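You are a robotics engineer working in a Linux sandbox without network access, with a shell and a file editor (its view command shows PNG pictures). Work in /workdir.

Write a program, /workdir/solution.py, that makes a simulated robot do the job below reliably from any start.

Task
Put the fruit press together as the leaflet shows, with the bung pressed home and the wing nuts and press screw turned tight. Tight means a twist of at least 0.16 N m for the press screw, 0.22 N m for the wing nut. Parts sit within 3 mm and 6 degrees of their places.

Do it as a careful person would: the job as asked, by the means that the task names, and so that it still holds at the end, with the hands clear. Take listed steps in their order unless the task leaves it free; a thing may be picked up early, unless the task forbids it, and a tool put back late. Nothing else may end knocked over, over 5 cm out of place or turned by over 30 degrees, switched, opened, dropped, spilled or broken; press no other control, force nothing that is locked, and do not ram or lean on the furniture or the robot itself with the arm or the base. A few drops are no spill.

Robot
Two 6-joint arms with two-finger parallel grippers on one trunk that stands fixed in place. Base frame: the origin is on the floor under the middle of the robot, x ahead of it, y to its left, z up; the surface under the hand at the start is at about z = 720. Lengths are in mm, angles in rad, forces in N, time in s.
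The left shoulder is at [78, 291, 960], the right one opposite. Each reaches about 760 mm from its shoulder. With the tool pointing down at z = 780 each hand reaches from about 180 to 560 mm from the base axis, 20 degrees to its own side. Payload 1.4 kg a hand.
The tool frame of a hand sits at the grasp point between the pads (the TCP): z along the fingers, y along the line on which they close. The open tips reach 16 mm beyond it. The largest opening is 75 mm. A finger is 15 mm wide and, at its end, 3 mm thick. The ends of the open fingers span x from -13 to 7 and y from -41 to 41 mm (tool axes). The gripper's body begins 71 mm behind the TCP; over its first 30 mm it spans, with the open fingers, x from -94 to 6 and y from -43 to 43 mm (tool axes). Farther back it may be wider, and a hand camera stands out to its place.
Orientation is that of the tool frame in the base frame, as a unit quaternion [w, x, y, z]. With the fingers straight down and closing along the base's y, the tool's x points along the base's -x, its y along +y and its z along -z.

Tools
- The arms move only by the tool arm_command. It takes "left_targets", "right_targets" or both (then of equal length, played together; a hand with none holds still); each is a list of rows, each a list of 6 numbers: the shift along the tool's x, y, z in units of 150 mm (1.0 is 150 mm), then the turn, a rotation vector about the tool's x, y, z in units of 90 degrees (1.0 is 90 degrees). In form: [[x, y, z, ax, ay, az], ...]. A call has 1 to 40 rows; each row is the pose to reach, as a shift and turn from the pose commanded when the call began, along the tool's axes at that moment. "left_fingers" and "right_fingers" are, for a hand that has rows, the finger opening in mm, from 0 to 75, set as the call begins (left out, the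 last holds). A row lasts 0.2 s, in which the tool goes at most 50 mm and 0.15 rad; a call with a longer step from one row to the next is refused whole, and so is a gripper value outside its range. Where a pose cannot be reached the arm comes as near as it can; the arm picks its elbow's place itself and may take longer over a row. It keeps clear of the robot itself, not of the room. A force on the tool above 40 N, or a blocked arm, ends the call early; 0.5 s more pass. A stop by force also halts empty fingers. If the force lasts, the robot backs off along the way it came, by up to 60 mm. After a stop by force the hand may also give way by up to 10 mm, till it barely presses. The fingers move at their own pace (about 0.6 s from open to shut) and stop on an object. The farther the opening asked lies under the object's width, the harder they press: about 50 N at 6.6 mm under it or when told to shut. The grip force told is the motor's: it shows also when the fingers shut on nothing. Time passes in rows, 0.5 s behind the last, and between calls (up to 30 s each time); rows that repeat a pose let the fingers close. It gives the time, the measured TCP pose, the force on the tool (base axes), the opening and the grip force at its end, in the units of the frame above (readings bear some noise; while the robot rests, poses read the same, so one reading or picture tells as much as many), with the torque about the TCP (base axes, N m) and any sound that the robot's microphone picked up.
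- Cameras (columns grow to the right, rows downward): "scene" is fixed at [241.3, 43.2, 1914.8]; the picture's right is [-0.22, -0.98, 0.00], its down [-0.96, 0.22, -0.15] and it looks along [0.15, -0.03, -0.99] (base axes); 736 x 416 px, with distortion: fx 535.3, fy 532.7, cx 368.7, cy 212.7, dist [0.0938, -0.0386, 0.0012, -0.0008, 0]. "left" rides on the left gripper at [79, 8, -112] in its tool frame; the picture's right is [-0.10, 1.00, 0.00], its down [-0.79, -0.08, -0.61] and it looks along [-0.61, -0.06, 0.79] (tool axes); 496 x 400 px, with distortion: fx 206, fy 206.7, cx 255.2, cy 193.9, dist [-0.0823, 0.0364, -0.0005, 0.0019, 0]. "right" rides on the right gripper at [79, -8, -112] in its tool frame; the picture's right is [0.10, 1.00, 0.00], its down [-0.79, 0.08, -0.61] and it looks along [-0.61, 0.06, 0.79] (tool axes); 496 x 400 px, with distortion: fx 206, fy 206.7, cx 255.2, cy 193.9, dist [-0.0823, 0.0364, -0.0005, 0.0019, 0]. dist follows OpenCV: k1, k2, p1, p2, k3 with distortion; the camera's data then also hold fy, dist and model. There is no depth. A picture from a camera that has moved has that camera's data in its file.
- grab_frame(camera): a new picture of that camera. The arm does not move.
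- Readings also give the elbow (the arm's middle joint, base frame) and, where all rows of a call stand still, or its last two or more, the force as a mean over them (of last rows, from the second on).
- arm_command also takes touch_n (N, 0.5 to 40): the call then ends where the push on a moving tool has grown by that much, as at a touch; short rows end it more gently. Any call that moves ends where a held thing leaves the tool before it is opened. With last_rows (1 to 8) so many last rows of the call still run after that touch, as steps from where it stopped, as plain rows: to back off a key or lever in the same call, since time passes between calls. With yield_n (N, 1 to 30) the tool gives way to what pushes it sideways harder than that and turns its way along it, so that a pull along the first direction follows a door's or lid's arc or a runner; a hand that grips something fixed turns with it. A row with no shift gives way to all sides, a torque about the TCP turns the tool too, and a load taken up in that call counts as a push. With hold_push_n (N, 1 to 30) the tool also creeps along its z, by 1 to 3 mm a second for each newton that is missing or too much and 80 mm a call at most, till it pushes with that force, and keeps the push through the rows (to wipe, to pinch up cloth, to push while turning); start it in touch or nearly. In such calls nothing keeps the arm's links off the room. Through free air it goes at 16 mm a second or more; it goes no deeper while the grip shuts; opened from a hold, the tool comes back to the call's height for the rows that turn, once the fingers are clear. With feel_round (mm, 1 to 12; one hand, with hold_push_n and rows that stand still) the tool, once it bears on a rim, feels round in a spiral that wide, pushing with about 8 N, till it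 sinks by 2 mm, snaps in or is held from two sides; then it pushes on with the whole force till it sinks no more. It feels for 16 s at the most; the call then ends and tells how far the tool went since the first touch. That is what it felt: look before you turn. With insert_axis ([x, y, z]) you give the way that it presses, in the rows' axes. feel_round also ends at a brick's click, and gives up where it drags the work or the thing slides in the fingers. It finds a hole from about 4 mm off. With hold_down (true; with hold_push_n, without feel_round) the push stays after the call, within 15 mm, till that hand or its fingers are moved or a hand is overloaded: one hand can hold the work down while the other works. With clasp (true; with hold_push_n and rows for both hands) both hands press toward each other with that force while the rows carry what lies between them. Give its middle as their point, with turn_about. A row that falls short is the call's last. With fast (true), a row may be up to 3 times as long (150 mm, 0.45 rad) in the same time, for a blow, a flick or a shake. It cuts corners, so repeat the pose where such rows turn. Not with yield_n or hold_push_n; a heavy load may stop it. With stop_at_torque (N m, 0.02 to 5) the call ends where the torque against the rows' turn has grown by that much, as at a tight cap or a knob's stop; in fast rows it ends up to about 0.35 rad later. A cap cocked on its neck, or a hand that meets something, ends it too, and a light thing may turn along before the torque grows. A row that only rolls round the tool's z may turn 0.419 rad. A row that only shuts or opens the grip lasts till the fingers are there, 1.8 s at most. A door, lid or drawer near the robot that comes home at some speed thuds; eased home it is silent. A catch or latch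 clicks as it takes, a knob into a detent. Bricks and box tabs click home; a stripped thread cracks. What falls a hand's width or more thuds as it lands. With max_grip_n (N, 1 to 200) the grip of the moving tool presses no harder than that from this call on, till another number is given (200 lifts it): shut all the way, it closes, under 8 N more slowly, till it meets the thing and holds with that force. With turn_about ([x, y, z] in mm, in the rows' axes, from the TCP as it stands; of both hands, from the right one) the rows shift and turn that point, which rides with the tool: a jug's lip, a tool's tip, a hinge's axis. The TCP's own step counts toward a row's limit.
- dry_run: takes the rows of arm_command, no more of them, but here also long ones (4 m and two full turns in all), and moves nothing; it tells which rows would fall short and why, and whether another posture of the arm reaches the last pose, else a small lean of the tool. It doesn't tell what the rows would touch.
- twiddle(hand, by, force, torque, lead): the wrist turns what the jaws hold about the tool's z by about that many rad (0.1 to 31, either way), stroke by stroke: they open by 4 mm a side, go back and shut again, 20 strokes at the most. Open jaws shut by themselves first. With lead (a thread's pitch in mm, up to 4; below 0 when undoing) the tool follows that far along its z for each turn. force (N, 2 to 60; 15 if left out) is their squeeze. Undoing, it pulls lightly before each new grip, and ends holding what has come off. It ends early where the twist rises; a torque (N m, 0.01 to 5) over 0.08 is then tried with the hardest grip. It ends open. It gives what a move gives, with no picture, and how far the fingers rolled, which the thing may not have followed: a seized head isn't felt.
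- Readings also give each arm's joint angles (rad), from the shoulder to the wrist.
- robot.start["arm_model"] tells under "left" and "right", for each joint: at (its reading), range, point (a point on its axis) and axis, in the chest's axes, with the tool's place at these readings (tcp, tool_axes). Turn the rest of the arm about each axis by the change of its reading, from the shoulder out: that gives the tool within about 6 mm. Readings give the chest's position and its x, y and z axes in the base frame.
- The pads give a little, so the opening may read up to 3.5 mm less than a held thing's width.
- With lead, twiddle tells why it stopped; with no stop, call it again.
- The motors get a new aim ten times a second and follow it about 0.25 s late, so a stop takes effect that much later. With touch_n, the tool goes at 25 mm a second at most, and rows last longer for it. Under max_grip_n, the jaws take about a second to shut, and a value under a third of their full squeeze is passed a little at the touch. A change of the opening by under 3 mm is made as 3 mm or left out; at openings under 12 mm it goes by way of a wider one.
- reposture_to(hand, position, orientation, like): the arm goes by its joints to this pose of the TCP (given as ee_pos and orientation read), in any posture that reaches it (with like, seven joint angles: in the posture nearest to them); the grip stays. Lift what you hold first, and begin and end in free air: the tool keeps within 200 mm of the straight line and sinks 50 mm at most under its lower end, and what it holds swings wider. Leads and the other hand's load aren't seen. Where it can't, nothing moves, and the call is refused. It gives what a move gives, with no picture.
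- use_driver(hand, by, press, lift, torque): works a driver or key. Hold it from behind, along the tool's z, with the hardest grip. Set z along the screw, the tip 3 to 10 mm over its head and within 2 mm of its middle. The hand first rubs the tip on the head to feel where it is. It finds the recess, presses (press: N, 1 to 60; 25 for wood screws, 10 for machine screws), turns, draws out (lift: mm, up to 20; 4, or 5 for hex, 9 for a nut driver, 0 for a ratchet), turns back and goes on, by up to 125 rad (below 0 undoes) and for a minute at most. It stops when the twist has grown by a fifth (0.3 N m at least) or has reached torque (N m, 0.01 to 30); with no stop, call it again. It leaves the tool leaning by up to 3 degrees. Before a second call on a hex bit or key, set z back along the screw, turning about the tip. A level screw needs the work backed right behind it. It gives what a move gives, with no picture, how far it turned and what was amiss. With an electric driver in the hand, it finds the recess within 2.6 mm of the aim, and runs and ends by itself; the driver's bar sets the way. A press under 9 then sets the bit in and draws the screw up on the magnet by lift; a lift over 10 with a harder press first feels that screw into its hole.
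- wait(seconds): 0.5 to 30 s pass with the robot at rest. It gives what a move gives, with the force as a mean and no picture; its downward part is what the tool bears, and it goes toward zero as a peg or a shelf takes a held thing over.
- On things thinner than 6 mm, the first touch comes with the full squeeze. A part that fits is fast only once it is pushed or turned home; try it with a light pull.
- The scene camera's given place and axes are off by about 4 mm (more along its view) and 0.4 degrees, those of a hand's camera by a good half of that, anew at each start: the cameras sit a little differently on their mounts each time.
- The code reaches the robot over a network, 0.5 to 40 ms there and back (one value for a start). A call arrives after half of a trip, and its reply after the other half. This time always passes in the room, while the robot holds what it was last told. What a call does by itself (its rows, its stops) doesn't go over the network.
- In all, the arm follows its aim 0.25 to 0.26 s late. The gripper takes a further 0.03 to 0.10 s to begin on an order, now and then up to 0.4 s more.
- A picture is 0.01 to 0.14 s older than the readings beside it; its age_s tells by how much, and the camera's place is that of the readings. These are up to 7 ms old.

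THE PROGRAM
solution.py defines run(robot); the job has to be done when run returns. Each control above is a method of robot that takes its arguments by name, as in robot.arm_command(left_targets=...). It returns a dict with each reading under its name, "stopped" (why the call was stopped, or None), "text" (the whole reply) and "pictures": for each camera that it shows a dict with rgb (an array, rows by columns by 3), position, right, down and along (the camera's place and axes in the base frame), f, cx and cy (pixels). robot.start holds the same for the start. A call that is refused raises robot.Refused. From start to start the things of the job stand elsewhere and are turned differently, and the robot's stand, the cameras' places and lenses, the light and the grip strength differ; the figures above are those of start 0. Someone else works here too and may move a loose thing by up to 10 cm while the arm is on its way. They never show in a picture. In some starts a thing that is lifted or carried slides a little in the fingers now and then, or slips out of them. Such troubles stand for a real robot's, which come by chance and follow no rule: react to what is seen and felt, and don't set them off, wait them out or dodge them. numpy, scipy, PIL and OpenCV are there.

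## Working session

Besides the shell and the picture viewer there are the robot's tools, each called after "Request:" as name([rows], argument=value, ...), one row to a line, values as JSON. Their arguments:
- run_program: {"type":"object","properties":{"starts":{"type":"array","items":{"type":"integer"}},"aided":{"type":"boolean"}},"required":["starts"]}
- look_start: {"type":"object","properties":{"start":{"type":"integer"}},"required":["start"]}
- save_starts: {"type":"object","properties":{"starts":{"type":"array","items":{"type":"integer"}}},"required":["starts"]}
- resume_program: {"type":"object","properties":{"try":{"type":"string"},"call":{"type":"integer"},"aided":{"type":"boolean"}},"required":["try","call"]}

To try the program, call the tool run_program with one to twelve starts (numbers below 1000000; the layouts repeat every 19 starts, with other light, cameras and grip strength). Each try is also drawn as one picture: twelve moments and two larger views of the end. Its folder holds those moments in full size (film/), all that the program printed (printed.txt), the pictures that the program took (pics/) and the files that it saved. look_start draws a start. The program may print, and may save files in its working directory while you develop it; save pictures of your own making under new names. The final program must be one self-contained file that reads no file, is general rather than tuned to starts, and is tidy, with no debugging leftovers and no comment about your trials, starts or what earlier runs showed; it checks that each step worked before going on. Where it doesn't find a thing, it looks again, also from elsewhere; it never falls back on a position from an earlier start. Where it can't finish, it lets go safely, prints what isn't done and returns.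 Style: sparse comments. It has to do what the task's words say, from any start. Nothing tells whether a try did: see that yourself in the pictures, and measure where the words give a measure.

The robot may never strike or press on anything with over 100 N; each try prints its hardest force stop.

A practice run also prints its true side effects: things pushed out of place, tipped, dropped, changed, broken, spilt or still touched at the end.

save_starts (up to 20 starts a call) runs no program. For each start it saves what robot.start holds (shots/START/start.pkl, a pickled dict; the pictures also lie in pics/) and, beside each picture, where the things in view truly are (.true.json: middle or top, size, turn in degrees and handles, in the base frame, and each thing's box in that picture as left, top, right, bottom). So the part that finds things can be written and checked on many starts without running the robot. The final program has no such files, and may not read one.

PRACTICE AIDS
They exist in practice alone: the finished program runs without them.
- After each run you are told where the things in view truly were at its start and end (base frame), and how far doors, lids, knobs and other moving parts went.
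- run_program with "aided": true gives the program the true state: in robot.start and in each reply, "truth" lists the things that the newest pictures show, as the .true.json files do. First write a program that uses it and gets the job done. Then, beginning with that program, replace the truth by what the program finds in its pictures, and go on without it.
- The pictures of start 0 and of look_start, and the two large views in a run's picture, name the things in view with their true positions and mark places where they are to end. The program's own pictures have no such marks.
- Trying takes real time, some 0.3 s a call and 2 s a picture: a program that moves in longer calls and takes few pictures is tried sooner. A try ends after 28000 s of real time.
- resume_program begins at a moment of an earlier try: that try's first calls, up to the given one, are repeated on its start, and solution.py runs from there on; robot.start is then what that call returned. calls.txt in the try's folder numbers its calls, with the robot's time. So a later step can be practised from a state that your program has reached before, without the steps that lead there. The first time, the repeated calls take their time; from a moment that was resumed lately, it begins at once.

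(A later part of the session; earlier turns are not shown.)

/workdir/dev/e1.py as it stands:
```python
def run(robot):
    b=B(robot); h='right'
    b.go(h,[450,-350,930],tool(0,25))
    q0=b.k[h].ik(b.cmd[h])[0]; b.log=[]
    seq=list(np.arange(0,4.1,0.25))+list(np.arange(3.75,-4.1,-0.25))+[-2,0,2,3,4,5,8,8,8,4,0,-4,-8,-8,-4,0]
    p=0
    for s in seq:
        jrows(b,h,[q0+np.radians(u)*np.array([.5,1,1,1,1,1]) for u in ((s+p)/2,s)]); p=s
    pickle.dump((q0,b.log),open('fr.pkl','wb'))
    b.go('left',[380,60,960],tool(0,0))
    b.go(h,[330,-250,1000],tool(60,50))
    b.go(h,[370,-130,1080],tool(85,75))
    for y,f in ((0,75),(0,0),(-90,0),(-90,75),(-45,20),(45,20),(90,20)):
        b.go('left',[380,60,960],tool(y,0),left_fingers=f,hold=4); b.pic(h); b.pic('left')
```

```bash
cd /workdir; cat src/i_turn.py src/j_steps.py
```

```text
# ---------------------------------------------------------------- turning

BITE, TIGHT, TIGHT_PUSH = 0.1, 0.3, 9.0
CRANK, BAR = 33.0, 92.4


def clockwise(point, deg, pitch=0.0):
    """The motion of a right-hand thread that stands upright at the point."""
    return pose(rz(-deg), point - np.multiply.outer(deg, UP) * pitch / 360) @ pose(p=-point)


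class Turner(Carrier):
    def captive(self, arm):
        """Whether the foot of the held thing is kept from going to and fro."""
        here, places = arm.pose, []
        for way in (5, -5):
            arm.follow([arm.solve(here @ shift(y=way))], free=False, rest=2)
            places.append(carry(arm.pose, arm.foot))
        dbg("  play", places[0] - places[1])
        return np.linalg.norm(places[0] - places[1]) < 4.5

    def enter(self, arm, stop, goal):
        """Sets the held thing into a narrow seat, feeling for it in a spiral with the lightest touch."""
        share = np.linspace(0, 1, 36)
        for radius in (2.0, 3.0, 4.0, 3.0, 5.0):
            mouth = shift(z=stop.entry) @ goal
            arm.line(shift(z=-3) @ mouth, 4, free=False)
            dbg("  down", arm.miss(mouth, arm.foot))
            if arm.miss(mouth, arm.foot)[2] < 4:
                centre = np.clip(0.5 * arm.miss(mouth, arm.foot), -2, 2) * [1, 1, 0]
                spiral = rz(1260 * share) @ [radius, 0, 0] * np.sqrt(share)[:, None] - np.outer(3 + 2 * share, UP)
                arm.follow(arm.solve(pose(p=centre + spiral) @ mouth), free=False)
                dbg("  felt", arm.miss(mouth, arm.foot))
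            self.wiggle(arm, shift(z=-min(stop.entry, 10)) @ mouth, 1.5, 2.0)
            dbg("  pushed", arm.miss(mouth, arm.foot))
            *aside, depth = arm.miss(mouth, arm.foot)
            if min(stop.entry / 4, 4) < depth and np.linalg.norm(aside) < 7 and (depth > 7 or self.captive(arm)):
                arm.line(goal, 6, free=False)
                self.wiggle(arm, goal, 1.0, 3.0)
                dbg("  home", arm.miss(mouth, arm.foot))
                return goal
            arm.line(shift(z=HOVER) @ mouth, 6, free=False)
            goal = self.sight(arm, stop)
            arm.settle(shift(z=stop.entry + HOVER) @ goal, 0.7, arm.foot)
        raise Failed(f"the {arm.cargo.part.name} doesn't go in")

    def press(self, arm, goal):
        """Presses the held thing down, harder and harder. Tells whether it snapped in."""
        arm.heard, force = [], 2.0
        while force < 41 and arm.force[2] < 32 and arm.miss(goal, arm.foot)[2] < 7 and not arm.heard:
            force += 3
            arm.follow([arm.solve(goal)] * 2, (arm.foot, -force * UP), False)
            dbg("  press", force, arm.miss(goal, arm.foot), arm.force)
        arm.follow([arm.solve(goal)] * 5, (arm.foot, np.outer([-1.1, -1.1, -0.7, -0.4, -0.1], force * UP)), False)
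        return bool(arm.heard)

    def gauge(self, arm, thing, sure=False):
        """Finds how a part stands on its thread; unless sure of its turn, it tries all turns."""
        room, view, first, results = self.room, self.look(arm, self.base), thing.pose, []
        for yaw in range(0, 180, 15):
            thing.put(first @ pose(rz(yaw)), thing.holder)
            spins, heights = grid(span(6, 3), span(thing.part.pitch + 1, 0.8)).T
            room.choose([view], thing, thing.pose @ pose(rz(spins), np.outer(heights, UP)), 1.0)
            room.adjust([view], {thing: spread(z=1.5, az=3)}, reaches=(2, 1.5))
            results.append((room.agreement([view], thing)[0], thing.local))
            if sure and results[0][0] > 0.5:
                break
        fit, thing.local = max(results, key=lambda result: result[0])
        dbg("  gauge", thing, fit, room.tint([view], thing), len(results))
        dbg_view(room, view)
        if fit < 0.25:
            thing.lose()
            raise Failed(f"the {thing.part.name} is not on its thread")

    def stroke_room(self, arm, tools, thing):
        """How far clockwise the arm can turn these tool poses about the thing."""
        paths = clockwise(thing.pose[:3, 3], np.arange(0, 181, 7.5)) @ tools[:, None]
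        free = arm.margin(arm.solve(np.array([paths, shift(z=15) @ paths]), exact=False)).min(0) > 0.1
        if free.any():
            hand = arm.hand_balls(60)
            hand = hand[hand[:, 2] < -10]
            balls = np.dstack([carry(paths[free], hand[:, :3]), np.tile(hand[:, 3], (free.sum(), 1))])
            free[free] = self.room.clearance(balls, self.planner.obstacles(thing), 5) > 3
        return np.cumprod(free, 1)[:, 1:].sum(1) * 7.5

    def purchase(self, thing, twists):
        """Which of these holds on a part on its thread gives the longest stroke: arm, grasp and width."""
        options, tilts = [], np.arange(5, 51, 5.0)
        for arm, (frame, width), flip in itertools.product(self.arms, twists, (0, 180)):
            grasps = frame @ pose(pointing(flip, tilts)) @ pose(p=-TIP)
            angles = self.stroke_room(arm, thing.pose @ grasps, thing)
            far = np.linalg.norm(arm.pose[:3, 3] - thing.middle) > 150
            options += [(min(angle, 150 if len(twists) > 1 else 35) - abs(tilt - 15) / 2 - 20 * far, arm, grasp, width)
                        for angle, tilt, grasp in zip(angles, tilts, grasps) if angle > 10]
        if not options:
            return self.purchase(thing, thing.part.twists) if len(twists) == 1 else None
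        return max(options, key=lambda option: option[0])[1:]

    def stroke(self, arm, thing, step, push, running, most):
        """Turns the gripped part step by step, till the twist has grown by most. Tells the twists felt."""
        first, axis, gap, angle, twists = arm.pose, thing.pose[:3, 3], arm.gap, 0.0, [running]
        reach = max(self.stroke_room(arm, first[None], thing)[0], 15)
        while angle < reach and twists[-1] < running + most:
            end = min(angle + (step if twists[-1] < running + BITE else 5), reach)
            path = clockwise(axis, np.linspace(angle, end, int((end - angle) / 7.6) + 2)[1:], thing.part.pitch) @ first
            arm.follow(arm.solve(path), (TIP, -push * UP), False)
            dbg("  twist", end, arm.torque[2], np.degrees(displacement(arm.pose, path[-1])[5]), arm.gap)
            if abs(arm.gap - gap) > 0.8:
                break
            angle = end
            twists.append(arm.torque[2])
        turned = -heading(arm.pose[:3, :3] @ first[:3, :3].T @ [1, 0, 0]) % 360
        thing.put(clockwise(axis, turned if turned < 270 else 0, thing.part.pitch) @ thing.pose, thing.holder)
        return twists[1:], twists[-1] < running + BITE and angle == reach

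    def wind(self, nut, seat):
        """Turns a nut down to the seat's height, by the tips and by the hub in turn, then tight by the tips."""
        history, smooth, left = [], True, nut.pose[2, 3] - seat
        for _ in range(60):
            hold = self.purchase(nut, nut.part.twists[:2 if smooth or left > 2.5 else 1])
            if hold is None:
                raise Failed("the wing nut is out of reach")
            arm, grasp, width = hold
            above, by_tips = shift(z=12) @ nut.pose @ grasp, width == nut.part.twists[0][1]
            dbg("STROKE", arm, tilt_of(above), width)
            back = wrap(heading(above[:3, 1]) - heading(arm.pose[:3, 1]) - 90) + 90
            path = arm.solve(clockwise(nut.middle, back * np.linspace(0.9, 0, 10)) @ above)
            if np.linalg.norm(arm.miss(above)) < 40 and arm.margin(path).min() > 0.04 and np.abs(path[0] - arm.q).max() < 0.8:
                arm.sweep(path, fingers=62)
            else:
                self.travel(arm, arm.solve(shift(z=8) @ above), 62)
            self.gauge(arm, nut, smooth)
            if np.linalg.norm(displacement(above, nut.pose @ grasp)[3:]) > 0.15:
                continue
            left, running = nut.pose[2, 3] - seat, np.median(history) if len(history) > 2 else 0.15
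            arm.line(nut.pose @ grasp, 8, free=False)
            arm.settle(nut.pose @ grasp, 1.5, TIP, 2, free=False)
            arm.relax(0, max_grip_n=200)
            dbg("  gap", arm.gap, arm.miss(nut.pose @ grasp, TIP))
            twists, step = [], 180 if left > 3 else 30 if left > 1.5 else 12 if smooth else 6
            if abs(arm.gap + 1.1 - width) < 1.3:
                twists, smooth = self.stroke(arm, nut, step, 3.0 * (left > 6), running, 1.5 * TIGHT if by_tips else BITE)
                arm.relax()
            arm.fingers(62)
            if by_tips and left < 2 and max(twists, default=0) > running + TIGHT:
                return arm.line(shift(z=15) @ arm.pose, 8, free=False)
            history += twists if smooth else []
        raise Failed("the wing nut doesn't get tight")

    def crank_attitude(self, centre):
        """The arm and the turn of its hand with which the closed fingertips go round the centre best."""
        ring = centre + np.vstack([at_height(ngon(CRANK + 10, 6), z) for z in (-10, 10)])
        yaw, tilt = grid(np.arange(-90, 91, 10), np.arange(15, 66, 5)).T
        options = []
        for arm in self.arms:
            stack = arm.solve(pose(pointing(yaw, tilt)[:, None], ring) @ pose(p=-TIP), exact=False)
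            margin = arm.margin(stack).min(1)
            cost = tilt / 10 + 15 * np.maximum(0.35 - margin, 0) ** 2 + 0.5 * np.abs(stack[:, 0, 4] - np.pi / 2)
            options += [(cost[k], arm, pointing(yaw[k], tilt[k])) for k in np.flatnonzero(margin > 0.08)]
        if not options:
            raise Failed("the screw is out of reach")
        return min(options, key=lambda option: option[0])[1:]

    def crank(self, screw, seat):
        """Turns the screw down to the seat's height and tight, with the closed fingertips on its bar."""
        def tip_at(angle, height):
            return pose(R, centre + rz(angle) @ [CRANK, 0, 0] + np.multiply.outer(height + BAR - 7, UP)) @ pose(p=-TIP)

        force, arm = 1.0, None
        for _ in range(16):
            other, R = self.crank_attitude(carry(screw.pose, BAR * UP))
            centre = (screw.pose[:3, 3] + 6 * R[:, 2]) * [1, 1, 0]
            near = heading(-R[:, 2])
            above = pose(p=-20 * unit(R[:, 2] * [1, 1, 0]) + 28 * UP) @ tip_at(near, screw.pose[2, 3])
            if other is arm:
                arm.line(above, 20)
            else:
                arm = other
                self.travel(arm, arm.solve(above), 0)
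            self.gauge(arm, screw)
            angle, height = near + wrap(heading(screw.pose[:3, 0]) + 90 - near, 180), screw.pose[2, 3]
            if force >= TIGHT_PUSH and height < seat + 2.5:
                return
            dbg("CRANK", arm, tilt_of(pose(R)), angle, height - seat)
            arm.line(tip_at(angle, height + 28), 20)
            arm.line(tip_at(angle, height), 10)
            force, sink, stop = 1.0, 0.0, max(height - 12, seat + 2) if height > seat + 4 else height - 4
            while height > stop and force < TIGHT_PUSH:
                step = 180 if height > seat + 3 and force < 4 else 20
                angles = angle - np.linspace(0, step, step // 20 + 1)[1:]
                heights = height - (angle - angles) * screw.part.pitch / 360
                path, pushes = tip_at(angles, heights), force * rz(angles) @ [0, -1, 0]
                arm.follow(arm.solve(shift(z=sink) @ path), (TIP, pushes), False)
                lag = wrap(heading(carry(arm.pose, TIP) - centre) - angles[-1])
                give = arm.chain.jacobian(arm.q, carry(arm.pose, TIP))[:3].T @ rz(angles[-1]) @ [0, -1, 0]
                force = max(force + 0.7 * np.radians(lag) * CRANK / (1e-3 * give ** 2 @ (1 / STIFFNESS)), 0.5)
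                sink = np.clip(sink + 0.5 * arm.miss(path[-1], TIP)[2], -8, 4)
                dbg("  crank", wrap(angles[-1]), heights[-1] - seat, "lag", lag, "force", force, arm.miss(path[-1], TIP), np.linalg.norm((carry(arm.pose, TIP) - screw.pose[:3, 3])[:2]), arm.force)
                angle, height = angles[-1] + lag, heights[-1] + lag * screw.part.pitch / 360
            arm.relax()
            arm.line(tip_at(angle + 15, height + 28), 10, free=False)
            screw.put(shift(z=height - screw.pose[2, 3]) @ screw.pose, screw.holder)
        raise Failed("the press screw doesn't get tight")


# ---------------------------------------------------------------- the leaflet's steps

STAGES = ["bung", "strainer disc", "basket cage", "staves", "press ram", "cross beam", "wing nuts", "press screw"]


def upright_hand(arm, tools):
    return np.maximum(np.degrees(np.arccos(np.clip(-tools[:, 2, 2], -1, 1))) - 45, 0) / 15


class Job(Turner):
    def fit_bung(self):
        self.need(self.bung)
        goals = [Stop(pose(rz(yaw), (DRAIN, 0, FLOOR - 7.2)), self.base, 7.2) for yaw in (0, 120, 240)]
        arm, stop, goal = self.bring(self.bung, goals, self.planner.lay_downs(self.bung))
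        snapped = self.press(arm, self.enter(arm, stop, goal))
        self.release(arm, stop, snapped)
        if not snapped:
            raise Failed("the bung doesn't snap home")

    def fit_strainer(self):
        self.place(self.strainer, [Stop(pose(rz(yaw), (0, 0, FLOOR)), self.base, 18) for yaw in (0, 120, 240)])

    def fit_cage(self):
        self.place(self.cage, [Stop(pose(rz(yaw), (0, 0, FLOOR)), self.base, 20) for yaw in (90, -90)])

    def slot_order(self):
        """The slots that take a stave by its narrow sides come first, while there is room beside them."""
        way = unit((self.cage.middle - self.right.chain.shoulder)[:2])
        along = [(self.cage.pose @ slot)[:2, 0] @ way for slot in SLOTS]
        return [SLOTS[k] for k in np.argsort([-abs(a) - 0.01 * a for a in along])]

    def pick_end(self, stave, plan):
        """Takes that end of a fallen stave for its top which gives the better plan."""
        ends, costs = [stave.pose, stave.pose @ pose(ry(180), 98 * UP)], []
        for stave.local in ends:
            costs.append((plan() or [NO_WAY])[0])
        stave.local = ends[np.argmin(costs)]

    def fit_stave(self, slot):
        seat = self.cage.pose @ slot
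        goals = [Stop(shift(z=drop) @ slot @ pose(rz(yaw)), self.cage, 72 - drop, seat @ pose(rz(yaw)), cost, 6)
                 for drop, cost in ((0, 0), (8, 0.3), (18, 1.5)) for yaw in (0, 180)]
        staves = [stave for stave in self.staves if stave.found]
        loose = [stave for stave in staves if stave.holder is not self.cage or np.linalg.norm((stave.pose - seat)[:2, 3]) < 10]
        if not loose:
            self.need(next(stave for stave in self.staves if not stave.found))
        pockets = [Stop(pocket, self.rack, 25) for pocket in POCKETS
                   if all(np.linalg.norm((self.rack.pose @ pocket - stave.pose)[:3, 3]) > 15 for stave in loose)]
        for stave in sorted(loose, key=lambda stave: (stave.holder is None, stave.holder is not self.cage)):
            if stave.holder is not self.rack:
                middles = pockets + (self.planner.set_downs(stave) if slant(stave.resting) > 45 else [])
                if stave.holder is None:
                    self.pick_end(stave, lambda: self.planner.plan(stave, goals, middles, upright_hand))
                return self.place(stave, goals, middles, upright_hand)
        dbg("SLOT", heading(seat[:3, 0]))
        dbg_quiet(True)
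        for middles in ([], pockets):
            plans = [self.planner.plan(stave, goals, middles, upright_hand) for stave in loose]
            costs = [plan[0] if plan else NO_WAY for plan in plans]
            if min(costs) < 4.6:
                break
        dbg_quiet(False)
        far = [np.linalg.norm(stave.middle - self.right.chain.shoulder) for stave in loose]
        self.place(loose[np.argmin(costs - 0.004 * np.array(far))], goals, pockets, upright_hand)

    def fit_ram(self):
        """Lowers the ram into the basket. It has play there, and is shifted till it stands in the middle."""
        ram, goals = self.ram, [Stop(pose(rz(yaw), (0, 0, FLOOR + 20)), self.base, 78) for yaw in (0, 120, 240)]
        self.need(ram)
        if ram.holder is self.base:
            plan = self.planner.plan(ram, goals)
            if plan is None:
                raise Failed("no way to take the press ram")
            _, arm, grasp, width, stop = plan
            self.grip(arm, ram, grasp, width)
        else:
            arm, stop, goal = self.bring(ram, goals)
            self.lower(arm, shift(z=7) @ goal, stop.entry - 7)
        goal = self.sight(arm, stop)
        for tries_left in range(4, -1, -1):
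            arm.settle(shift(z=4) @ goal, 0.6, arm.foot)
            arm.line(goal, 4, free=False)
            arm.settle(goal, 0.7, arm.foot, 2, free=False)
            arm.relax(arm.held_gap + 12)
            arm.cargo, error = None, (ram.pose - stop.where)[:3, 3] * [1, 1, 0]
            ram.put(pose(p=error) @ stop.where)
            view = self.look(arm, self.base)
            self.room.choose([view], ram, pose(p=grid(span(4, 1), span(4, 1), [0])) @ stop.where, 1.0)
            self.room.adjust([view], {ram: spread(2, 2, 0.3)})
            ram.put(ram.pose, self.base)
            dbg("  ram at", error, (ram.pose - stop.where)[:3, 3], *self.room.agreement([view], ram))
            dbg_view(self.room, view)
            if np.linalg.norm((ram.pose - stop.where)[:2, 3]) < (1.3 if tries_left > 1 else 2) or not tries_left:
                break
            arm.relax(0)
            ram.hand_to(arm, inv(arm.pose) @ ram.pose)
            arm.cargo, goal = ram, stop.where @ inv(ram.local)
        arm.line(shift(z=35) @ arm.pose, 8, free=False)
        self.check(self.look(arm, self.base), ram, stop.entry)
        arm.line(shift(z=55) @ arm.pose, 20, free=False)
        if np.linalg.norm((ram.pose - stop.where)[:2, 3]) > 2.5:
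            raise Failed("the press ram is off centre")

    def stand_nut(self, nut):
        """Stands a nut on its foot in the open. Let go at a slant, it tips onto its foot."""
        self.need(nut)
        if slant(nut.resting) > 10:
            goals = [Stop(place @ pose(rx(lean), 8.4 * np.sin(np.radians(abs(lean))) * UP), lands=place, cost=(lean / 40) ** 2, spare=12)
                     for place in self.planner.free_places(nut, np.eye(4)) for lean in (0, -20, 20, -30, 30)]
            self.place(nut, goals, self.planner.lay_downs(nut))

    def fit_beam(self):
        self.place(self.beam, [Stop(pose(rz(yaw), (0, 0, SHOULDER)), self.base, STUD_TOP - SHOULDER, peek=(-45, 0, 0))
                               for yaw in (90, -90)])

    def fit_nut(self, side):
        """Winds a nut onto the stud on this side; the two nuts are alike."""
        def order(nut):
            if not nut.found:
                return 2, 0
            if nut.holder is self.base:
                return (-2 if side * nut.local[1, 3] > 0 else 3), 0
            return -(nut.holder in self.arms), np.linalg.norm(nut.middle - goals[0].where[:3, 3])

        goals = [Stop(pose(rz(yaw), (0, side * POST, STUD_TOP - 11)), self.base, 11) for yaw in range(0, 360, 15)]
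        nut = min(self.nuts, key=order)
        self.need(nut)
        if nut.holder is not self.base:
            self.stand_nut(nut)
            arm, stop, goal = self.bring(nut, goals, self.planner.set_downs(nut), upright_hand)
            self.enter(arm, stop, goal)
            self.release(arm, stop)
        self.wind(nut, TABLE + BEAM_TOP)

    def fit_screw(self):
        if self.screw.holder is not self.base:
            goals = [Stop(pose(rz(yaw), (0, 0, SHOULDER - 10.5)), self.base, 36.5) for yaw in range(0, 360, 15)]
            arm, stop, goal = self.bring(self.screw, goals, (), upright_hand)
            self.enter(arm, stop, goal)
            self.release(arm, stop)
        self.crank(self.screw, TABLE + FLOOR + 108)

    def steps(self):
        """What is to be done, in the leaflet's order: the stage, a step and its details."""
        yield "bung", self.fit_bung
        yield "strainer disc", self.fit_strainer
        yield "basket cage", self.fit_cage
        for slot in self.slot_order():
            yield "staves", self.fit_stave, slot
        yield "press ram", self.fit_ram
        for nut in self.nuts:
            yield "cross beam", self.stand_nut, nut
        yield "cross beam", self.fit_beam
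        for side in (1, -1):
            yield "wing nuts", self.fit_nut, side
        yield "press screw", self.fit_screw

    def clear_off(self):
        """Puts back whatever is still held, and takes the hands away."""
        for _ in range(3):
            try:
                self.withdraw()
                for arm in self.arms:
                    if arm.cargo:
                        self.put_aside(arm)
                    self.park(arm)
                return
            except Failed as why:
                print(f"While clearing off, {why}.")


def run(robot):
    job, stage = Job(robot), STAGES[0]
    try:
        job.survey()
        dbg_save(job, "survey")
        for stage, *step in job.steps():
            job.attempt(*step)
            dbg_save(job, stage)
        print("The press is put together.")
    except Failed as why:
        print(f"Stopped, as {why}. Not done: {', '.join(STAGES[STAGES.index(stage):])}.")
    job.clear_off()
```

```bash
cd /workdir; cat exp/e11.py; cat exp/e1.py; cat dev/debug.py; cat dev/ov.py; cat dev/part.sh dev/brief.sh
```

```text
def peek(h, arm, tag):
    v = h.snap(arm); dbg_view(h.room, v, tag)
def run(robot):
    h = resume(robot, ORIGIN, ORIGIN + '/s15.pkl'); P = h.planner; part = h.nuts[0].part
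    hub, tips = part.holds[:2], part.holds[2:]; rng = np.random.default_rng(1)
    def use(holds): part.holds = holds; P.grasps.clear()
    def stand(nut):
        use(hub); h.need(nut)
        goals = [Stop(place @ pose(rx(lean), 8.4 * np.sin(np.radians(abs(lean))) * UP), lands=place, spare=4.5)
                 for place in P.free_places(nut, np.eye(4)) for lean in (-30, 30)]
        arm, stop, goal = h.bring(nut, goals)
        h.lower(arm, goal, 0); dbg('  down', arm.miss(goal, arm.foot)); peek(h, arm, 'down')
        back = h.back_out
        def spy(a, t): peek(h, a, 'open'); back(a, t); peek(h, a, 'out')
        h.back_out = spy
        try: h.release(arm, stop)
        finally: del h.back_out
        nut.lose(); h.find(); dbg('RESULT', nut)
    def lay(nut):
        use(tips); h.need(nut)
        if slant(nut.pose) > 10: return
        goals = [Stop(p, spare=12) for p in P.free_places(nut, pose(rx(rng.choice([70, 90, 90]))), 60)]
        h.place(nut, goals); nut.lose(); h.find(); dbg('LAID', nut)
    for i in range(10):
        nut = h.nuts[i % 2]
        try:
            h.attempt(lay, nut); h.attempt(stand, nut)
        except Failed as e: dbg('GAVE UP', e)
ORIGIN = '048_start1'

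run0 = run
def run(robot): run0(Tap(robot))


import pickle, time, os, sys
np.set_printoptions(precision=2, suppress=True, linewidth=200)
DEV = dict(n=0, calls=0, t=0.0, live=True)
def fmt(a):
    if isinstance(a, (float, np.floating)): return "%.2f" % a
    if isinstance(a, np.ndarray) and a.shape == (4, 4): return "[%.1f %.1f %.1f yaw %.1f slant %.1f]" % (*a[:3, 3], heading(a[:3, 0]), slant(a))
    if isinstance(a, np.ndarray): return str(a).replace("\n", "")
    if isinstance(a, Thing): return a.part.name + (fmt(a.pose) if a.found else "[?]")
    if isinstance(a, Arm): return a.side
    if isinstance(a, Hands): return " ".join(fmt(t) for t in a.room.things if t.part.name != "stave") + "".join("\n  %s %s" % (m.side, fmt(m.errors * np.repeat([1, 57.3, 1, 57.3], [3, 8, 3, 3]))) for m in a.arms)
    return str(a)
def dbg_quiet(on): DEV['quiet'] = on
def dbg(*a):
    if DEV.get('quiet'): return
    print("%d/%d %.0f" % (DEV["calls"], DEV["n"], DEV["t"]), *map(fmt, a), flush=True, file=DEV.get("log") or sys.stdout)
def overlay(room, v, sc=2, at=None, half=40, text="", things=None, balls=False):
    im = cv2.resize(v.rgb[:, :, ::-1].clip(0, 255).astype(np.uint8), None, fx=sc, fy=sc, interpolation=cv2.INTER_CUBIC)
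    P = room.outline(v, room.known() if things is None else things)[0]
    for p in (v.project(P) + .5) * sc - .5: cv2.circle(im, tuple(np.round(p * 8).astype(int)), 6 if sc < 3 else 8, (0, 255, 0), -1, cv2.LINE_AA, 3)
    if balls:
        for b in v.balls:
            if b[2] > 20: cv2.circle(im, tuple(((v.project(carry(v.pose, b[:3])) + .5) * sc).astype(int)), int(b[3] / b[2] * v.focal[0] * sc), (255, 200, 0), 1)
    if at is not None: im = cv2.getRectSubPix(im, (2 * half * sc, 2 * half * sc), tuple((v.project(np.array(at, float)) + .5) * sc))
    if v.mount.side != "scene": im = im[::-1, ::-1]
    im = np.ascontiguousarray(im); cv2.putText(im, str(text), (3, 18), 0, .6, (0, 255, 255), 1); return im
def dbg_view(room, v, text=""):
    cv2.imwrite(DEV.get("dir", ".") + "/o%03d.jpg" % getattr(v, "n", DEV["n"]), overlay(room, v, 3, text="%d %s" % (getattr(v, "n", DEV["n"]), text)), [1, 88])
class Tap:
    """Records every call and reply, for replay."""
    def __init__(s, robot):
        s.robot, s.start, s.Refused = robot, robot.start, robot.Refused
        DEV["log"] = open("log.txt", "w")
        s.f = open("tape.pkl", "wb"); pickle.dump(robot.start, s.f)
    def __getattr__(s, name):
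        def call(**k):
            r = getattr(s.robot, name)(**k)
            DEV["calls"] += 1; DEV["n"] += name == "grab_frame"; DEV["t"] = r.get("time", DEV["t"])
            keep = dict(r) if name == "grab_frame" else {a: b for a, b in r.items() if a != "pictures"}
            pickle.dump((name, k, keep), s.f); s.f.flush()
            if r.get("stopped") or any("reach" in a for a in r): dbg("STOPPED", r.get("stopped"), [b for a, b in r.items() if "reach" in a])
            snd = [(a, b) for a, b in r.items() if "sound" in a or "heard" in a]
            if snd: dbg("SOUND", snd)
            return r
        return call
def tilt_of(M): return "(hd %.0f tilt %.0f)" % (heading(np.cross(M[:3, 1], UP)), np.degrees(np.arctan2(M[2, 0], -M[2, 2]) * -1))
def save_state(h, name):
    th = h.room.things; ref = lambda x: None if x is None else x.side if isinstance(x, Arm) else th.index(x)
    pickle.dump(dict(things=[(t.local, ref(t.holder)) for t in th], scene=(h.scene.errors, h.scene.doubt), tone=h.scene.tone, dev={k: DEV[k] for k in ("n", "calls", "t")},
        arms=[{k: (ref(v) if k == "cargo" else v) for k, v in vars(a).items() if k not in ("robot", "chain", "other")} for a in h.arms],
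        extra={k: v for k, v in vars(h).items() if k in ("spots",)}), open(name, "wb"))
def load_state(h, name):
    S = pickle.load(open(name, "rb")); th = h.room.things
    ref = lambda x: None if x is None else getattr(h, x) if isinstance(x, str) else th[x]
    for t, (l, o) in zip(th, S["things"]): t.local, t.holder = l, ref(o)
    h.scene.errors, h.scene.doubt = S["scene"]; h.scene.tone = S.get("tone", np.float32([4.8,4.6,4.4])); DEV.update(S["dev"]); vars(h).update(S["extra"])
    for a, d in zip(h.arms, S["arms"]): vars(a).update(d); a.cargo = ref(a.cargo); a.tone = np.float32([4.8,4.6,4.4]) if a.tone is None else a.tone
def dbg_weigh(a, path, travelled, free):
    if a.cargo and free and travelled[1:4].all():
        u = a.strain(path, carry(a.cargo.local, a.cargo.part.middle), UP)[-1]; s = (path[-1] - a.q + a.sag) * travelled
        dbg("  weigh", a.cargo.part.name, a.cargo.part.weight + u @ s / (u @ u), "short", np.degrees(path[-1] - a.q), "sag", np.degrees(a.sag))
def resume(robot, origin, state=None):
    """origin: folder of the try that began at the start; state: pickle path."""
    t = Tap(robot)
    if "arm_model" not in t.start or "pictures" not in t.start or len(t.start["pictures"]) < 3:
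        t.start = pickle.load(open('/workdir/runs/%s/tape.pkl' % origin, 'rb'))
        t.f.seek(0); t.f.truncate(); pickle.dump(t.start, t.f)
    h = Job(t); load_state(h, '/workdir/runs/' + state); return h
def dbg_save(h, name):
    if name == 'survey': DEV['k'] = 0; return save_state(h, 'survey.pkl')
    dbg('SAVE', DEV['k'], name); save_state(h, 's%d.pkl' % DEV['k']); DEV['k'] += 1
def carry_on(h, k0, skip=()):
    """Runs the steps after s<k0>.pkl."""
    DEV['k'] = k0 + 1
    try:
        for k, (name, *step) in enumerate(h.steps()):
            if k > k0:
                if name not in skip: h.attempt(*step)
                dbg_save(h, name)
        print('done')
    except Failed as e: print(e)
    h.clear_off()
import sys,cv2,glob,numpy as np
# ov.py RUN START cols scale n1 n2 ...  (optional crop via env C=x0,y0,x1,y1 in picture px)
import os
d=glob.glob('/workdir/runs/%03d_start%s'%(int(sys.argv[1]),sys.argv[2]))[0]; cols=int(sys.argv[3]); sc=float(sys.argv[4]); ims=[]
for n in sys.argv[5:]:
    a=cv2.imread(d+'/o%03d.jpg'%int(n))
    if os.environ.get('C'): x0,y0,x1,y1=[3*int(v) for v in os.environ['C'].split(',')]; a=a[y0:y1,x0:x1].copy(); cv2.putText(a,n,(3,30),0,1,(0,255,255),2)
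    ims.append(cv2.resize(a,None,fx=sc/3,fy=sc/3,interpolation=cv2.INTER_AREA))
h=max(i.shape[0] for i in ims); w=max(i.shape[1] for i in ims); ims=[np.pad(i,((0,h-i.shape[0]),(0,w-i.shape[1]),(0,0))) for i in ims]
while len(ims)%cols: ims.append(ims[0]*0)
cv2.imwrite('/workdir/tmp/a.png',np.vstack([np.hstack(ims[i:i+cols]) for i in range(0,len(ims),cols)]))
#!/bin/bash
awk -v a=${3:-0} -v b=${4:-99999} '$2>=a && $2<=b' /workdir/runs/$(printf %03d $1)_start$2/log.txt | grep -v 'weigh\|alike\|camera' | sed 's/  */ /g' | cut -c1-${W:-130}
#!/bin/bash
# brief.sh RUN START [from to]
awk -v a=${3:-0} -v b=${4:-99999} '$2>=a && $2<=b' /workdir/runs/$(printf %03d $1)_start$2/log.txt | grep 'plan\|FAILED\|SAVE\|STOPPED\|SOUND\|MAKE\|FIND ' | sed 's/carries/c/; s/tilts//; s/width.*//; s/stopped in row//' | cut -c1-110
```

```bash
cd /workdir; grep -n "RESULT\|down\|plan wing\|  gap\|lower" runs/049_start1/printed.txt | cut -c1-200 | head -70
```

```text
(no output)
```

```bash
cd /workdir; grep -n "RESULT\|down\|plan wing\|  gap\|lower\|back out\|LAID" runs/049_start1/log.txt | cut -c1-200 | head -50
```

```text
1:547/121 887 plan wing nut 3.42 carries 1 right tilts (hd -28 tilt 7) (hd -0 tilt 5) width 11 to [400.0 290.0 724.2 yaw 180.0 slant 30.0]
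25:555/123 902   gap 10.20 11 [-0.19 -0.59  0.12]
30:560/124 915   down [-3.26 -1.58 -3.14]
31:564/126 916   back out 15
50:572/129 933 RESULT wing nut[403.4 286.4 720.1 yaw 0.7 slant 0.0]
51:572/129 933 plan wing nut 3.21 carries 1 right tilts (hd 30 tilt 50) (hd 75 tilt 50) width 24.63 to [310.4 54.2 728.4 yaw 66.2 slant 90.0]
76:583/131 953   gap 15.30 24.63 [-0.23  0.08  4.06]
124:594/133 978 plan wing nut 2.00 carries 1 left tilts (hd 7 tilt 15) (hd 7 tilt 15) width 16.68 to [340.0 110.0 720.0 yaw 0.6 slant 0.0]
148:596/134 982 plan wing nut 2.00 carries 1 left tilts (hd 7 tilt 15) (hd 7 tilt 15) width 16.67 to [340.0 110.0 720.0 yaw 0.3 slant 0.0]
195:606/136 997   gap 8.30 16.67 [-1.12  2.87 -7.89]
238:614/138 1008 plan wing nut 5.07 carries 1 left tilts (hd 49 tilt 13) (hd -45 tilt 10) width 11 to [340.0 110.0 724.2 yaw 135.0 slant 30.0]
284:619/140 1020 plan wing nut 2.04 carries 1 left tilts (hd 90 tilt 25) (hd -90 tilt 25) width 23.23 to [328.6 70.0 733.7 yaw -89.4 slant 125.0]
308:621/141 1024 plan wing nut 2.00 carries 1 left tilts (hd 90 tilt 25) (hd -90 tilt 25) width 16.64 to [320.0 70.0 720.0 yaw -97.8 slant 0.0]
332:623/142 1027 plan wing nut 2.80 carries 1 left tilts (hd 90 tilt 25) (hd -90 tilt 25) width 21.36 to [309.5 70.1 728.4 yaw 89.2 slant 90.0]
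356:625/143 1030 plan wing nut 3.86 carries 1 left tilts (hd 87 tilt 25) (hd -45 tilt 10) width 11 to [340.0 110.0 724.2 yaw 135.0 slant 30.0]
380:627/144 1033 plan wing nut 2.00 carries 1 left tilts (hd 105 tilt 20) (hd -120 tilt 20) width 16.69 to [320.0 50.0 720.0 yaw -132.0 slant 0.0]
426:632/146 1043 plan wing nut 2.00 carries 1 left tilts (hd 98 tilt 20) (hd -128 tilt 20) width 16.64 to [340.0 90.0 720.0 yaw -138.2 slant 0.0]
472:637/148 1052 plan wing nut 2.00 carries 1 left tilts (hd 15 tilt 20) (hd 15 tilt 20) width 23.12 to [342.2 101.7 733.6 yaw -165.2 slant 125.0]
497:639/149 1056 plan wing nut 2.00 carries 1 left tilts (hd 8 tilt -0) (hd 8 tilt -0) width 16.68 to [400.0 290.0 720.0 yaw 0.7 slant 0.0]
519:647/151 1069   gap 16.30 16.68 [ 0.49 -0.9  -0.31]
554:657/153 1088 plan wing nut 2.02 carries 1 left tilts (hd 53 tilt -0) (hd 53 tilt -0) width 21.12 to [391.7 296.4 728.3 yaw 52.2 slant 89.9]
577:669/155 1109   gap 13.40 21.12 [ 0.01 -0.06  0.92]
594:679/157 1126 plan wing nut 2.02 carries 1 left tilts (hd 53 tilt 0) (hd 53 tilt 0) width 22.02 to [391.4 296.0 728.3 yaw 54.8 slant 89.9]
616:684/159 1135 plan wing nut 2.00 carries 1 left tilts (hd 7 tilt -0) (hd 7 tilt -0) width 16.64 to [400.0 290.0 720.0 yaw -0.4 slant 0.0]
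628:686/160 1138 plan wing nut 3.47 carries 1 left tilts (hd 56 tilt -17) (hd -0 tilt 5) width 11 to [340.0 110.0 724.2 yaw 0.0 slant 30.0]
650:697/162 1154   gap 10.60 11 [ -4.04   5.56 -11.85]
655:702/163 1165   down [-0.16 -0.01  0.94]
672:712/168 1176 RESULT wing nut[332.8 101.1 733.6 yaw 10.6 slant 125.0]
673:712/168 1176 plan wing nut 2.00 carries 1 left tilts (hd 15 tilt 20) (hd 15 tilt 20) width 16.65 to [340.0 10.0 720.0 yaw 7.3 slant 0.0]
719:717/170 1188 plan wing nut 2.00 carries 1 left tilts (hd 90 tilt 15) (hd 90 tilt 15) width 23.58 to [391.4 289.8 733.6 yaw 91.8 slant 125.0]
743:719/171 1192 plan wing nut 2.65 carries 1 left tilts (hd -60 tilt -0) (hd -60 tilt -0) width 26.28 to [407.6 297.2 728.4 yaw -46.8 slant 89.9]
767:721/172 1201 plan wing nut 2.00 carries 1 left tilts (hd 98 tilt 10) (hd 98 tilt 10) width 16.66 to [400.0 290.0 720.0 yaw 86.4 slant 0.0]
813:726/174 1214 plan wing nut 2.00 carries 1 left tilts (hd 82 tilt 15) (hd 82 tilt 15) width 16.68 to [400.0 290.0 720.0 yaw 98.3 slant 0.0]
859:731/176 1224 plan wing nut 2.00 carries 1 left tilts (hd 60 tilt 20) (hd 60 tilt 20) width 16.69 to [400.0 290.0 720.0 yaw 47.9 slant 0.0]
883:733/177 1226 plan wing nut 2.77 carries 1 left tilts (hd 53 tilt 20) (hd 53 tilt 20) width 22.44 to [392.1 296.9 728.4 yaw 49.2 slant 89.8]
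929:738/179 1237 plan wing nut 2.15 carries 1 left tilts (hd 120 tilt 35) (hd -105 tilt 35) width 16.71 to [320.0 10.0 720.0 yaw -88.3 slant 0.0]
953:740/180 1242 plan wing nut 3.12 carries 1 left tilts (hd 120 tilt 40) (hd -105 tilt 40) width 27.48 to [309.5 9.7 728.4 yaw 91.9 slant 90.0]
999:745/182 1253 plan wing nut 2.04 carries 1 left tilts (hd -8 tilt 20) (hd -8 tilt 20) width 23.75 to [339.0 1.5 734.1 yaw 174.9 slant 125.0]
1023:748/183 1262 plan wing nut 2.00 carries 1 left tilts (hd 128 tilt 15) (hd -142 tilt 15) width 23.94 to [345.9 3.7 734.5 yaw -139.3 slant 125.1]
1048:750/184 1268 plan wing nut 3.97 carries 1 right tilts (hd 12 tilt 2) (hd 180 tilt 0) width 11 to [400.0 290.0 724.2 yaw 180.0 slant 30.0]
1071:761/186 1288   gap 10.60 11 [-2.24 -0.7  -0.17]
1076:766/187 1303   down [ -5.04  -7.43 -17.72]
1093:777/192 1320 RESULT wing nut[399.2 311.7 733.6 yaw -175.8 slant 124.9]
1094:777/192 1320 plan wing nut 2.00 carries 1 left tilts (hd 105 tilt 25) (hd -120 tilt 25) width 16.70 to [320.0 50.0 720.0 yaw -132.3 slant 0.0]
1140:782/194 1333 plan wing nut 2.00 carries 1 left tilts (hd 0 tilt 20) (hd 0 tilt 20) width 23.98 to [340.5 101.4 733.6 yaw -176.7 slant 125.0]
1164:785/195 1340 plan wing nut 3.42 carries 1 left tilts (hd 43 tilt 21) (hd -0 tilt 5) width 11 to [340.0 110.0 724.2 yaw 0.0 slant 30.0]
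1210:790/197 1350 plan wing nut 2.00 carries 1 left tilts (hd 15 tilt 20) (hd 15 tilt 20) width 16.64 to [340.0 110.0 720.0 yaw 7.1 slant 0.0]
1234:792/198 1352 plan wing nut 3.76 carries 1 left tilts (hd -47 tilt 3) (hd -0 tilt 0) width 11 to [340.0 110.0 724.2 yaw 0.0 slant 30.0]
1258:795/199 1359 plan wing nut 2.00 carries 1 left tilts (hd 7 tilt 20) (hd 7 tilt 20) width 16.66 to [340.0 110.0 720.0 yaw 0.1 slant 0.0]
1305:805/201 1374   gap 0.00 16.66 [ -2.42  -7.08 -20.26]
```

```bash
cd /workdir/dev; python3 ov.py 49 1 3 1.2 124 187 211 125 188 212
```

```text
(no output)
```

View /workdir/tmp/a.png

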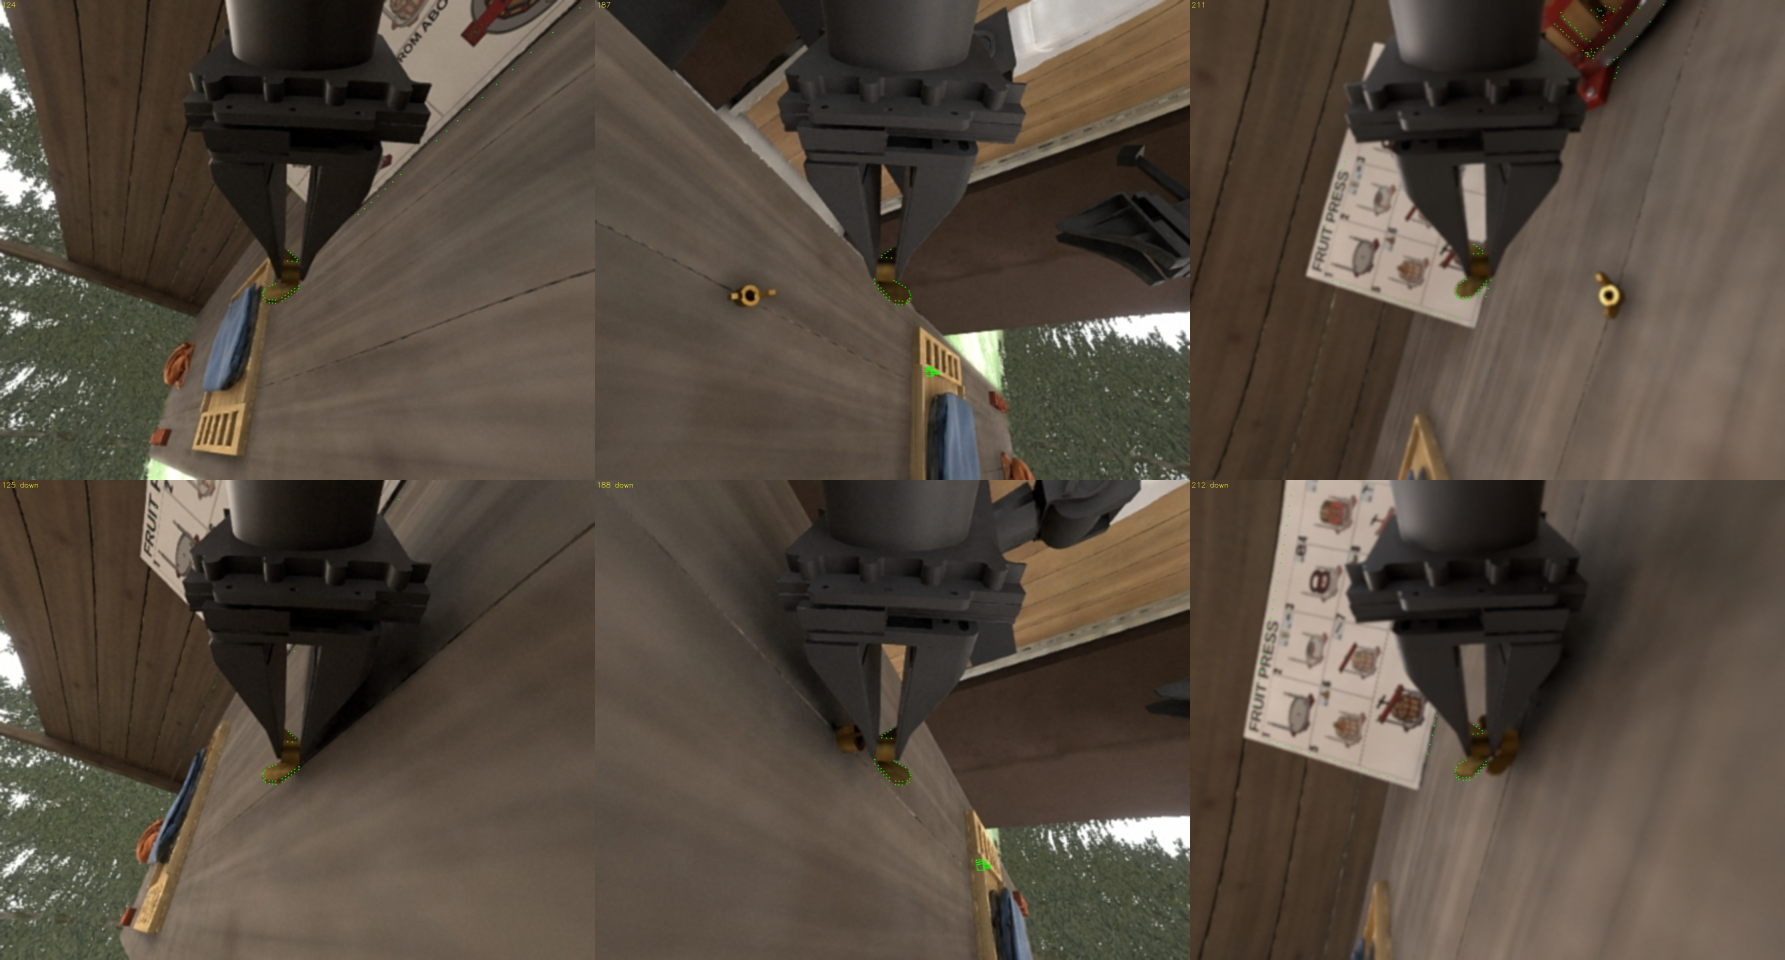

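```bash
cd /workdir; sed -n 28,200p runs/049_start1/log.txt | grep -v 'alike\|weigh' | sed 's/  */ /g' | cut -c1-130 | head -120
```

```text
559/124 913 settled [-0.9 -0.12 -1.93]
560/124 915 down [-3.26 -1.58 -3.14]
564/126 916 back out 15
569/128 922 try wing nut[404.7 287.7 733.5 yaw 165.3 slant 124.8] 0.29
569/128 922 try wing nut[406.0 293.7 728.4 yaw 145.3 slant 90.0] 0.39
569/128 922 try wing nut[404.7 291.1 720.0 yaw -0.9 slant 0.0] 0.70
569/128 922 try wing nut[404.7 291.1 720.1 yaw -1.0 slant 0.0] 0.70
569/128 922 FIND? wing nut[404.7 291.1 720.1 yaw -1.0 slant 0.0]
572/129 933 try wing nut[403.4 286.4 720.1 yaw 0.7 slant 0.0] 0.50
572/129 933 try wing nut[403.5 286.5 720.0 yaw 0.5 slant 0.0] 0.48
572/129 933 try wing nut[402.2 289.5 733.5 yaw 23.0 slant 125.0] 0.26
572/129 933 try wing nut[406.2 267.6 728.4 yaw -177.6 slant 90.0] 0.39
572/129 933 FIND wing nut[403.4 286.4 720.1 yaw 0.7 slant 0.0]
572/129 933 RESULT wing nut[403.4 286.4 720.1 yaw 0.7 slant 0.0]
572/129 933 plan wing nut 3.21 carries 1 right tilts (hd 30 tilt 50) (hd 75 tilt 50) width 24.63 to [310.4 54.2 728.4 yaw 66.2 sla
575/130 941 camera [ 0.2 -0.72 0.37] [-0.12 -0.08 0.08] 349.33 344.45 wing nut[334.1 -347.1 728.8 yaw 21.6 slant 90.0]
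575/130 941 try wing nut[334.1 -346.9 728.8 yaw 21.0 slant 90.0] 0.66
575/130 941 try wing nut[339.2 -347.3 719.9 yaw 133.8 slant 0.0] 0.26
575/130 941 try wing nut[334.5 -346.7 728.5 yaw 20.8 slant 90.1] 0.63
575/130 941 try wing nut[339.9 -352.3 733.5 yaw -64.9 slant 125.0] 0.35
575/130 941 spot wing nut[334.1 -346.9 728.8 yaw 21.0 slant 90.0] 0.63 49 0.57
577/131 944 camera [ 0.02 -1.07 0.19] [-0.14 -0.06 0.07] 204.71 204.20 wing nut[335.0 -347.0 728.8 yaw 22.6 slant 90.0]
577/131 944 try wing nut[334.7 -347.2 728.9 yaw 22.1 slant 89.9] 0.70
577/131 944 try wing nut[350.6 -343.1 720.1 yaw 87.8 slant 0.0] 0.26
577/131 944 try wing nut[335.8 -346.5 728.5 yaw 21.9 slant 90.0] 0.64
577/131 944 try wing nut[329.0 -358.3 733.5 yaw 84.5 slant 124.9] 0.34
577/131 944 try wing nut[329.3 -363.7 720.1 yaw 30.0 slant 0.0] 0.34
577/131 944 spot wing nut[334.7 -347.2 728.9 yaw 22.1 slant 89.9] 0.67 73 0.64
580/131 948 at grasp [ 0.92 -0.28 1.05]
581/131 950 on table [ 1.52 -1.49 3.78] 1.98
583/131 953 gap 15.30 24.63 [-0.23 0.08 4.06]
591/132 968 try wing nut[321.3 61.7 720.0 yaw 53.9 slant 0.0] 0.20
591/132 968 try wing nut[332.2 49.7 733.5 yaw 166.7 slant 125.0] 0.22
591/132 968 try wing nut[316.2 50.5 728.4 yaw 143.2 slant 90.0] 0.28
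591/132 968 try wing nut[323.5 60.3 720.0 yaw 46.5 slant 0.0] 0.17
591/132 968 try wing nut[321.3 51.9 733.5 yaw 160.1 slant 125.0] 0.30
591/132 968 try wing nut[339.5 50.0 728.4 yaw -84.3 slant 90.0] 0.34
591/132 968 try wing nut[359.8 637.1 720.2 yaw -0.8 slant 0.0] 0.27
591/132 968 try wing nut[320.7 636.3 720.2 yaw 169.6 slant 0.0] 0.32
591/132 968 try wing nut[335.2 615.2 728.3 yaw 8.2 slant 89.9] 0.37
591/132 968 try wing nut[318.9 607.7 733.5 yaw 152.7 slant 125.0] 0.24
591/132 968 try wing nut[636.3 625.4 719.8 yaw -14.8 slant 0.0] 0.22
591/132 968 try wing nut[351.2 641.2 728.5 yaw 19.0 slant 90.2] 0.49
591/132 968 FIND? wing nut[351.2 641.2 728.5 yaw 19.0 slant 90.2]
594/133 978 try wing nut[352.3 644.0 728.5 yaw 21.1 slant 90.2] 0.16
594/133 978 try wing nut[366.9 648.9 728.4 yaw -147.8 slant 90.0] 0.24
594/133 978 try wing nut[370.1 637.6 733.5 yaw -134.2 slant 125.0] 0.31
594/133 978 try wing nut[369.5 665.4 720.0 yaw 102.3 slant 0.0] 0.24
594/133 978 try wing nut[383.2 635.5 720.0 yaw 7.2 slant 0.0] 0.28
594/133 978 try wing nut[390.5 628.5 728.4 yaw 163.3 slant 89.6] 0.28
594/133 978 try wing nut[383.8 636.7 733.5 yaw 136.1 slant 125.0] 0.34
594/133 978 try wing nut[406.3 638.2 720.0 yaw 0.6 slant 0.0] 0.40
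594/133 978 try wing nut[315.7 646.7 728.4 yaw 153.2 slant 90.0] 0.19
594/133 978 try wing nut[362.9 685.4 728.4 yaw -43.5 slant 90.0] 0.32
594/133 978 FIND wing nut[406.3 638.2 720.0 yaw 0.6 slant 0.0]
594/133 978 plan wing nut 2.00 carries 1 left tilts (hd 7 tilt 15) (hd 7 tilt 15) width 16.68 to [340.0 110.0 720.0 yaw 0.6 slant 
596/134 982 camera [-0.1 0.06 0.08] [ 0.02 -0. 0. ] 27.14 38.33 wing nut[411.4 633.1 720.0 yaw -0.1 slant 0.0]
596/134 982 try wing nut[412.3 633.1 720.0 yaw -0.2 slant 0.0] 0.37
596/134 982 try wing nut[400.1 631.4 728.4 yaw 179.6 slant 90.0] 0.37
596/134 982 try wing nut[370.0 631.5 728.4 yaw -179.7 slant 90.1] 0.32
596/134 982 try wing nut[372.1 638.3 733.5 yaw -135.7 slant 125.0] 0.24
596/134 982 try wing nut[388.1 635.6 733.5 yaw 142.8 slant 125.0] 0.22
596/134 982 try wing nut[389.6 629.6 720.0 yaw -0.4 slant 0.0] 0.33
596/134 982 try wing nut[416.4 642.3 720.0 yaw 0.3 slant 0.0] 0.46
596/134 982 try wing nut[450.0 638.9 720.0 yaw 0.4 slant 0.0] 0.36
596/134 982 try wing nut[425.7 678.1 720.0 yaw 125.7 slant 0.0] 0.27
596/134 982 try wing nut[370.1 677.1 720.0 yaw 75.8 slant 0.0] 0.22
596/134 982 spot wing nut[416.4 642.3 720.0 yaw 0.3 slant 0.0] 0.46 82 0.40
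596/134 982 FAILED the wing nut lies otherwise
596/134 982 plan wing nut 2.00 carries 1 left tilts (hd 7 tilt 15) (hd 7 tilt 15) width 16.67 to [340.0 110.0 720.0 yaw 0.3 slant 
598/135 984 camera [-0.01 -0.12 -0.04] [-0.02 -0. 0. ] 46.13 38.60 wing nut[416.4 642.4 720.0 yaw 0.2 slant 0.0]
598/135 984 try wing nut[416.6 642.4 720.0 yaw 0.2 slant 0.0] 0.57
598/135 984 try wing nut[383.6 635.6 720.0 yaw 10.9 slant 0.0] 0.32
598/135 984 try wing nut[400.8 629.9 728.4 yaw -170.5 slant 90.0] 0.33
598/135 984 try wing nut[387.0 635.4 733.5 yaw 143.5 slant 125.0] 0.24
598/135 984 try wing nut[371.3 638.6 733.5 yaw -133.2 slant 125.0] 0.25
598/135 984 try wing nut[431.3 649.1 733.5 yaw -129.2 slant 125.0] 0.29
598/135 984 try wing nut[420.2 648.5 733.5 yaw -130.1 slant 125.0] 0.30
598/135 984 try wing nut[407.5 642.4 720.0 yaw 0.4 slant 0.0] 0.59
598/135 984 try wing nut[416.2 640.7 728.4 yaw 179.8 slant 90.0] 0.39
598/135 984 try wing nut[439.4 660.7 733.5 yaw -90.4 slant 125.0] 0.32
598/135 984 spot wing nut[407.5 642.4 720.0 yaw 0.4 slant 0.0] 0.59 87 0.38
600/136 988 camera [-0.09 -0.5 -0.18] [-0.05 0.01 0. ] 27.50 29.25 wing nut[409.5 641.7 720.0 yaw -0.3 slant 0.0]
600/136 988 try wing nut[407.5 641.7 720.0 yaw -0.5 slant 0.0] 0.42
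600/136 988 try wing nut[377.2 678.3 720.1 yaw 144.9 slant 0.0] 0.19
600/136 988 try wing nut[379.7 640.2 733.5 yaw -90.6 slant 125.0] 0.29
600/136 988 try wing nut[377.4 638.3 720.0 yaw 15.1 slant 0.0] 0.22
600/136 988 try wing nut[373.2 631.5 728.4 yaw -178.7 slant 90.0] 0.20
600/136 988 try wing nut[393.2 635.0 733.5 yaw 144.1 slant 125.0] 0.26
600/136 988 try wing nut[402.9 631.1 728.4 yaw -179.1 slant 90.0] 0.28
600/136 988 try wing nut[369.5 682.0 733.5 yaw -74.3 slant 125.0] 0.29
600/136 988 try wing nut[370.7 684.0 728.4 yaw -60.4 slant 90.0] 0.27
600/136 988 try wing nut[464.4 637.5 733.5 yaw -135.7 slant 125.0] 0.18
600/136 988 spot wing nut[407.5 641.7 720.0 yaw -0.5 slant 0.0] 0.39 77 0.38
603/136 992 at grasp [ 0.44 0.45 -7.21]
604/136 994 on table [ 0.54 0.55 -6.89] 4.47
606/136 997 gap 8.30 16.67 [-1.12 2.87 -7.89]
607/136 1000 STOPPED stopped in row 12 (left hand): the held thing left the tool; the commanded pose is now the measured one []
611/136 1004 FAILED the arm was stopped
612/137 1004 try wing nut[400.2 695.0 733.5 yaw 116.3 slant 125.0] 0.32
```

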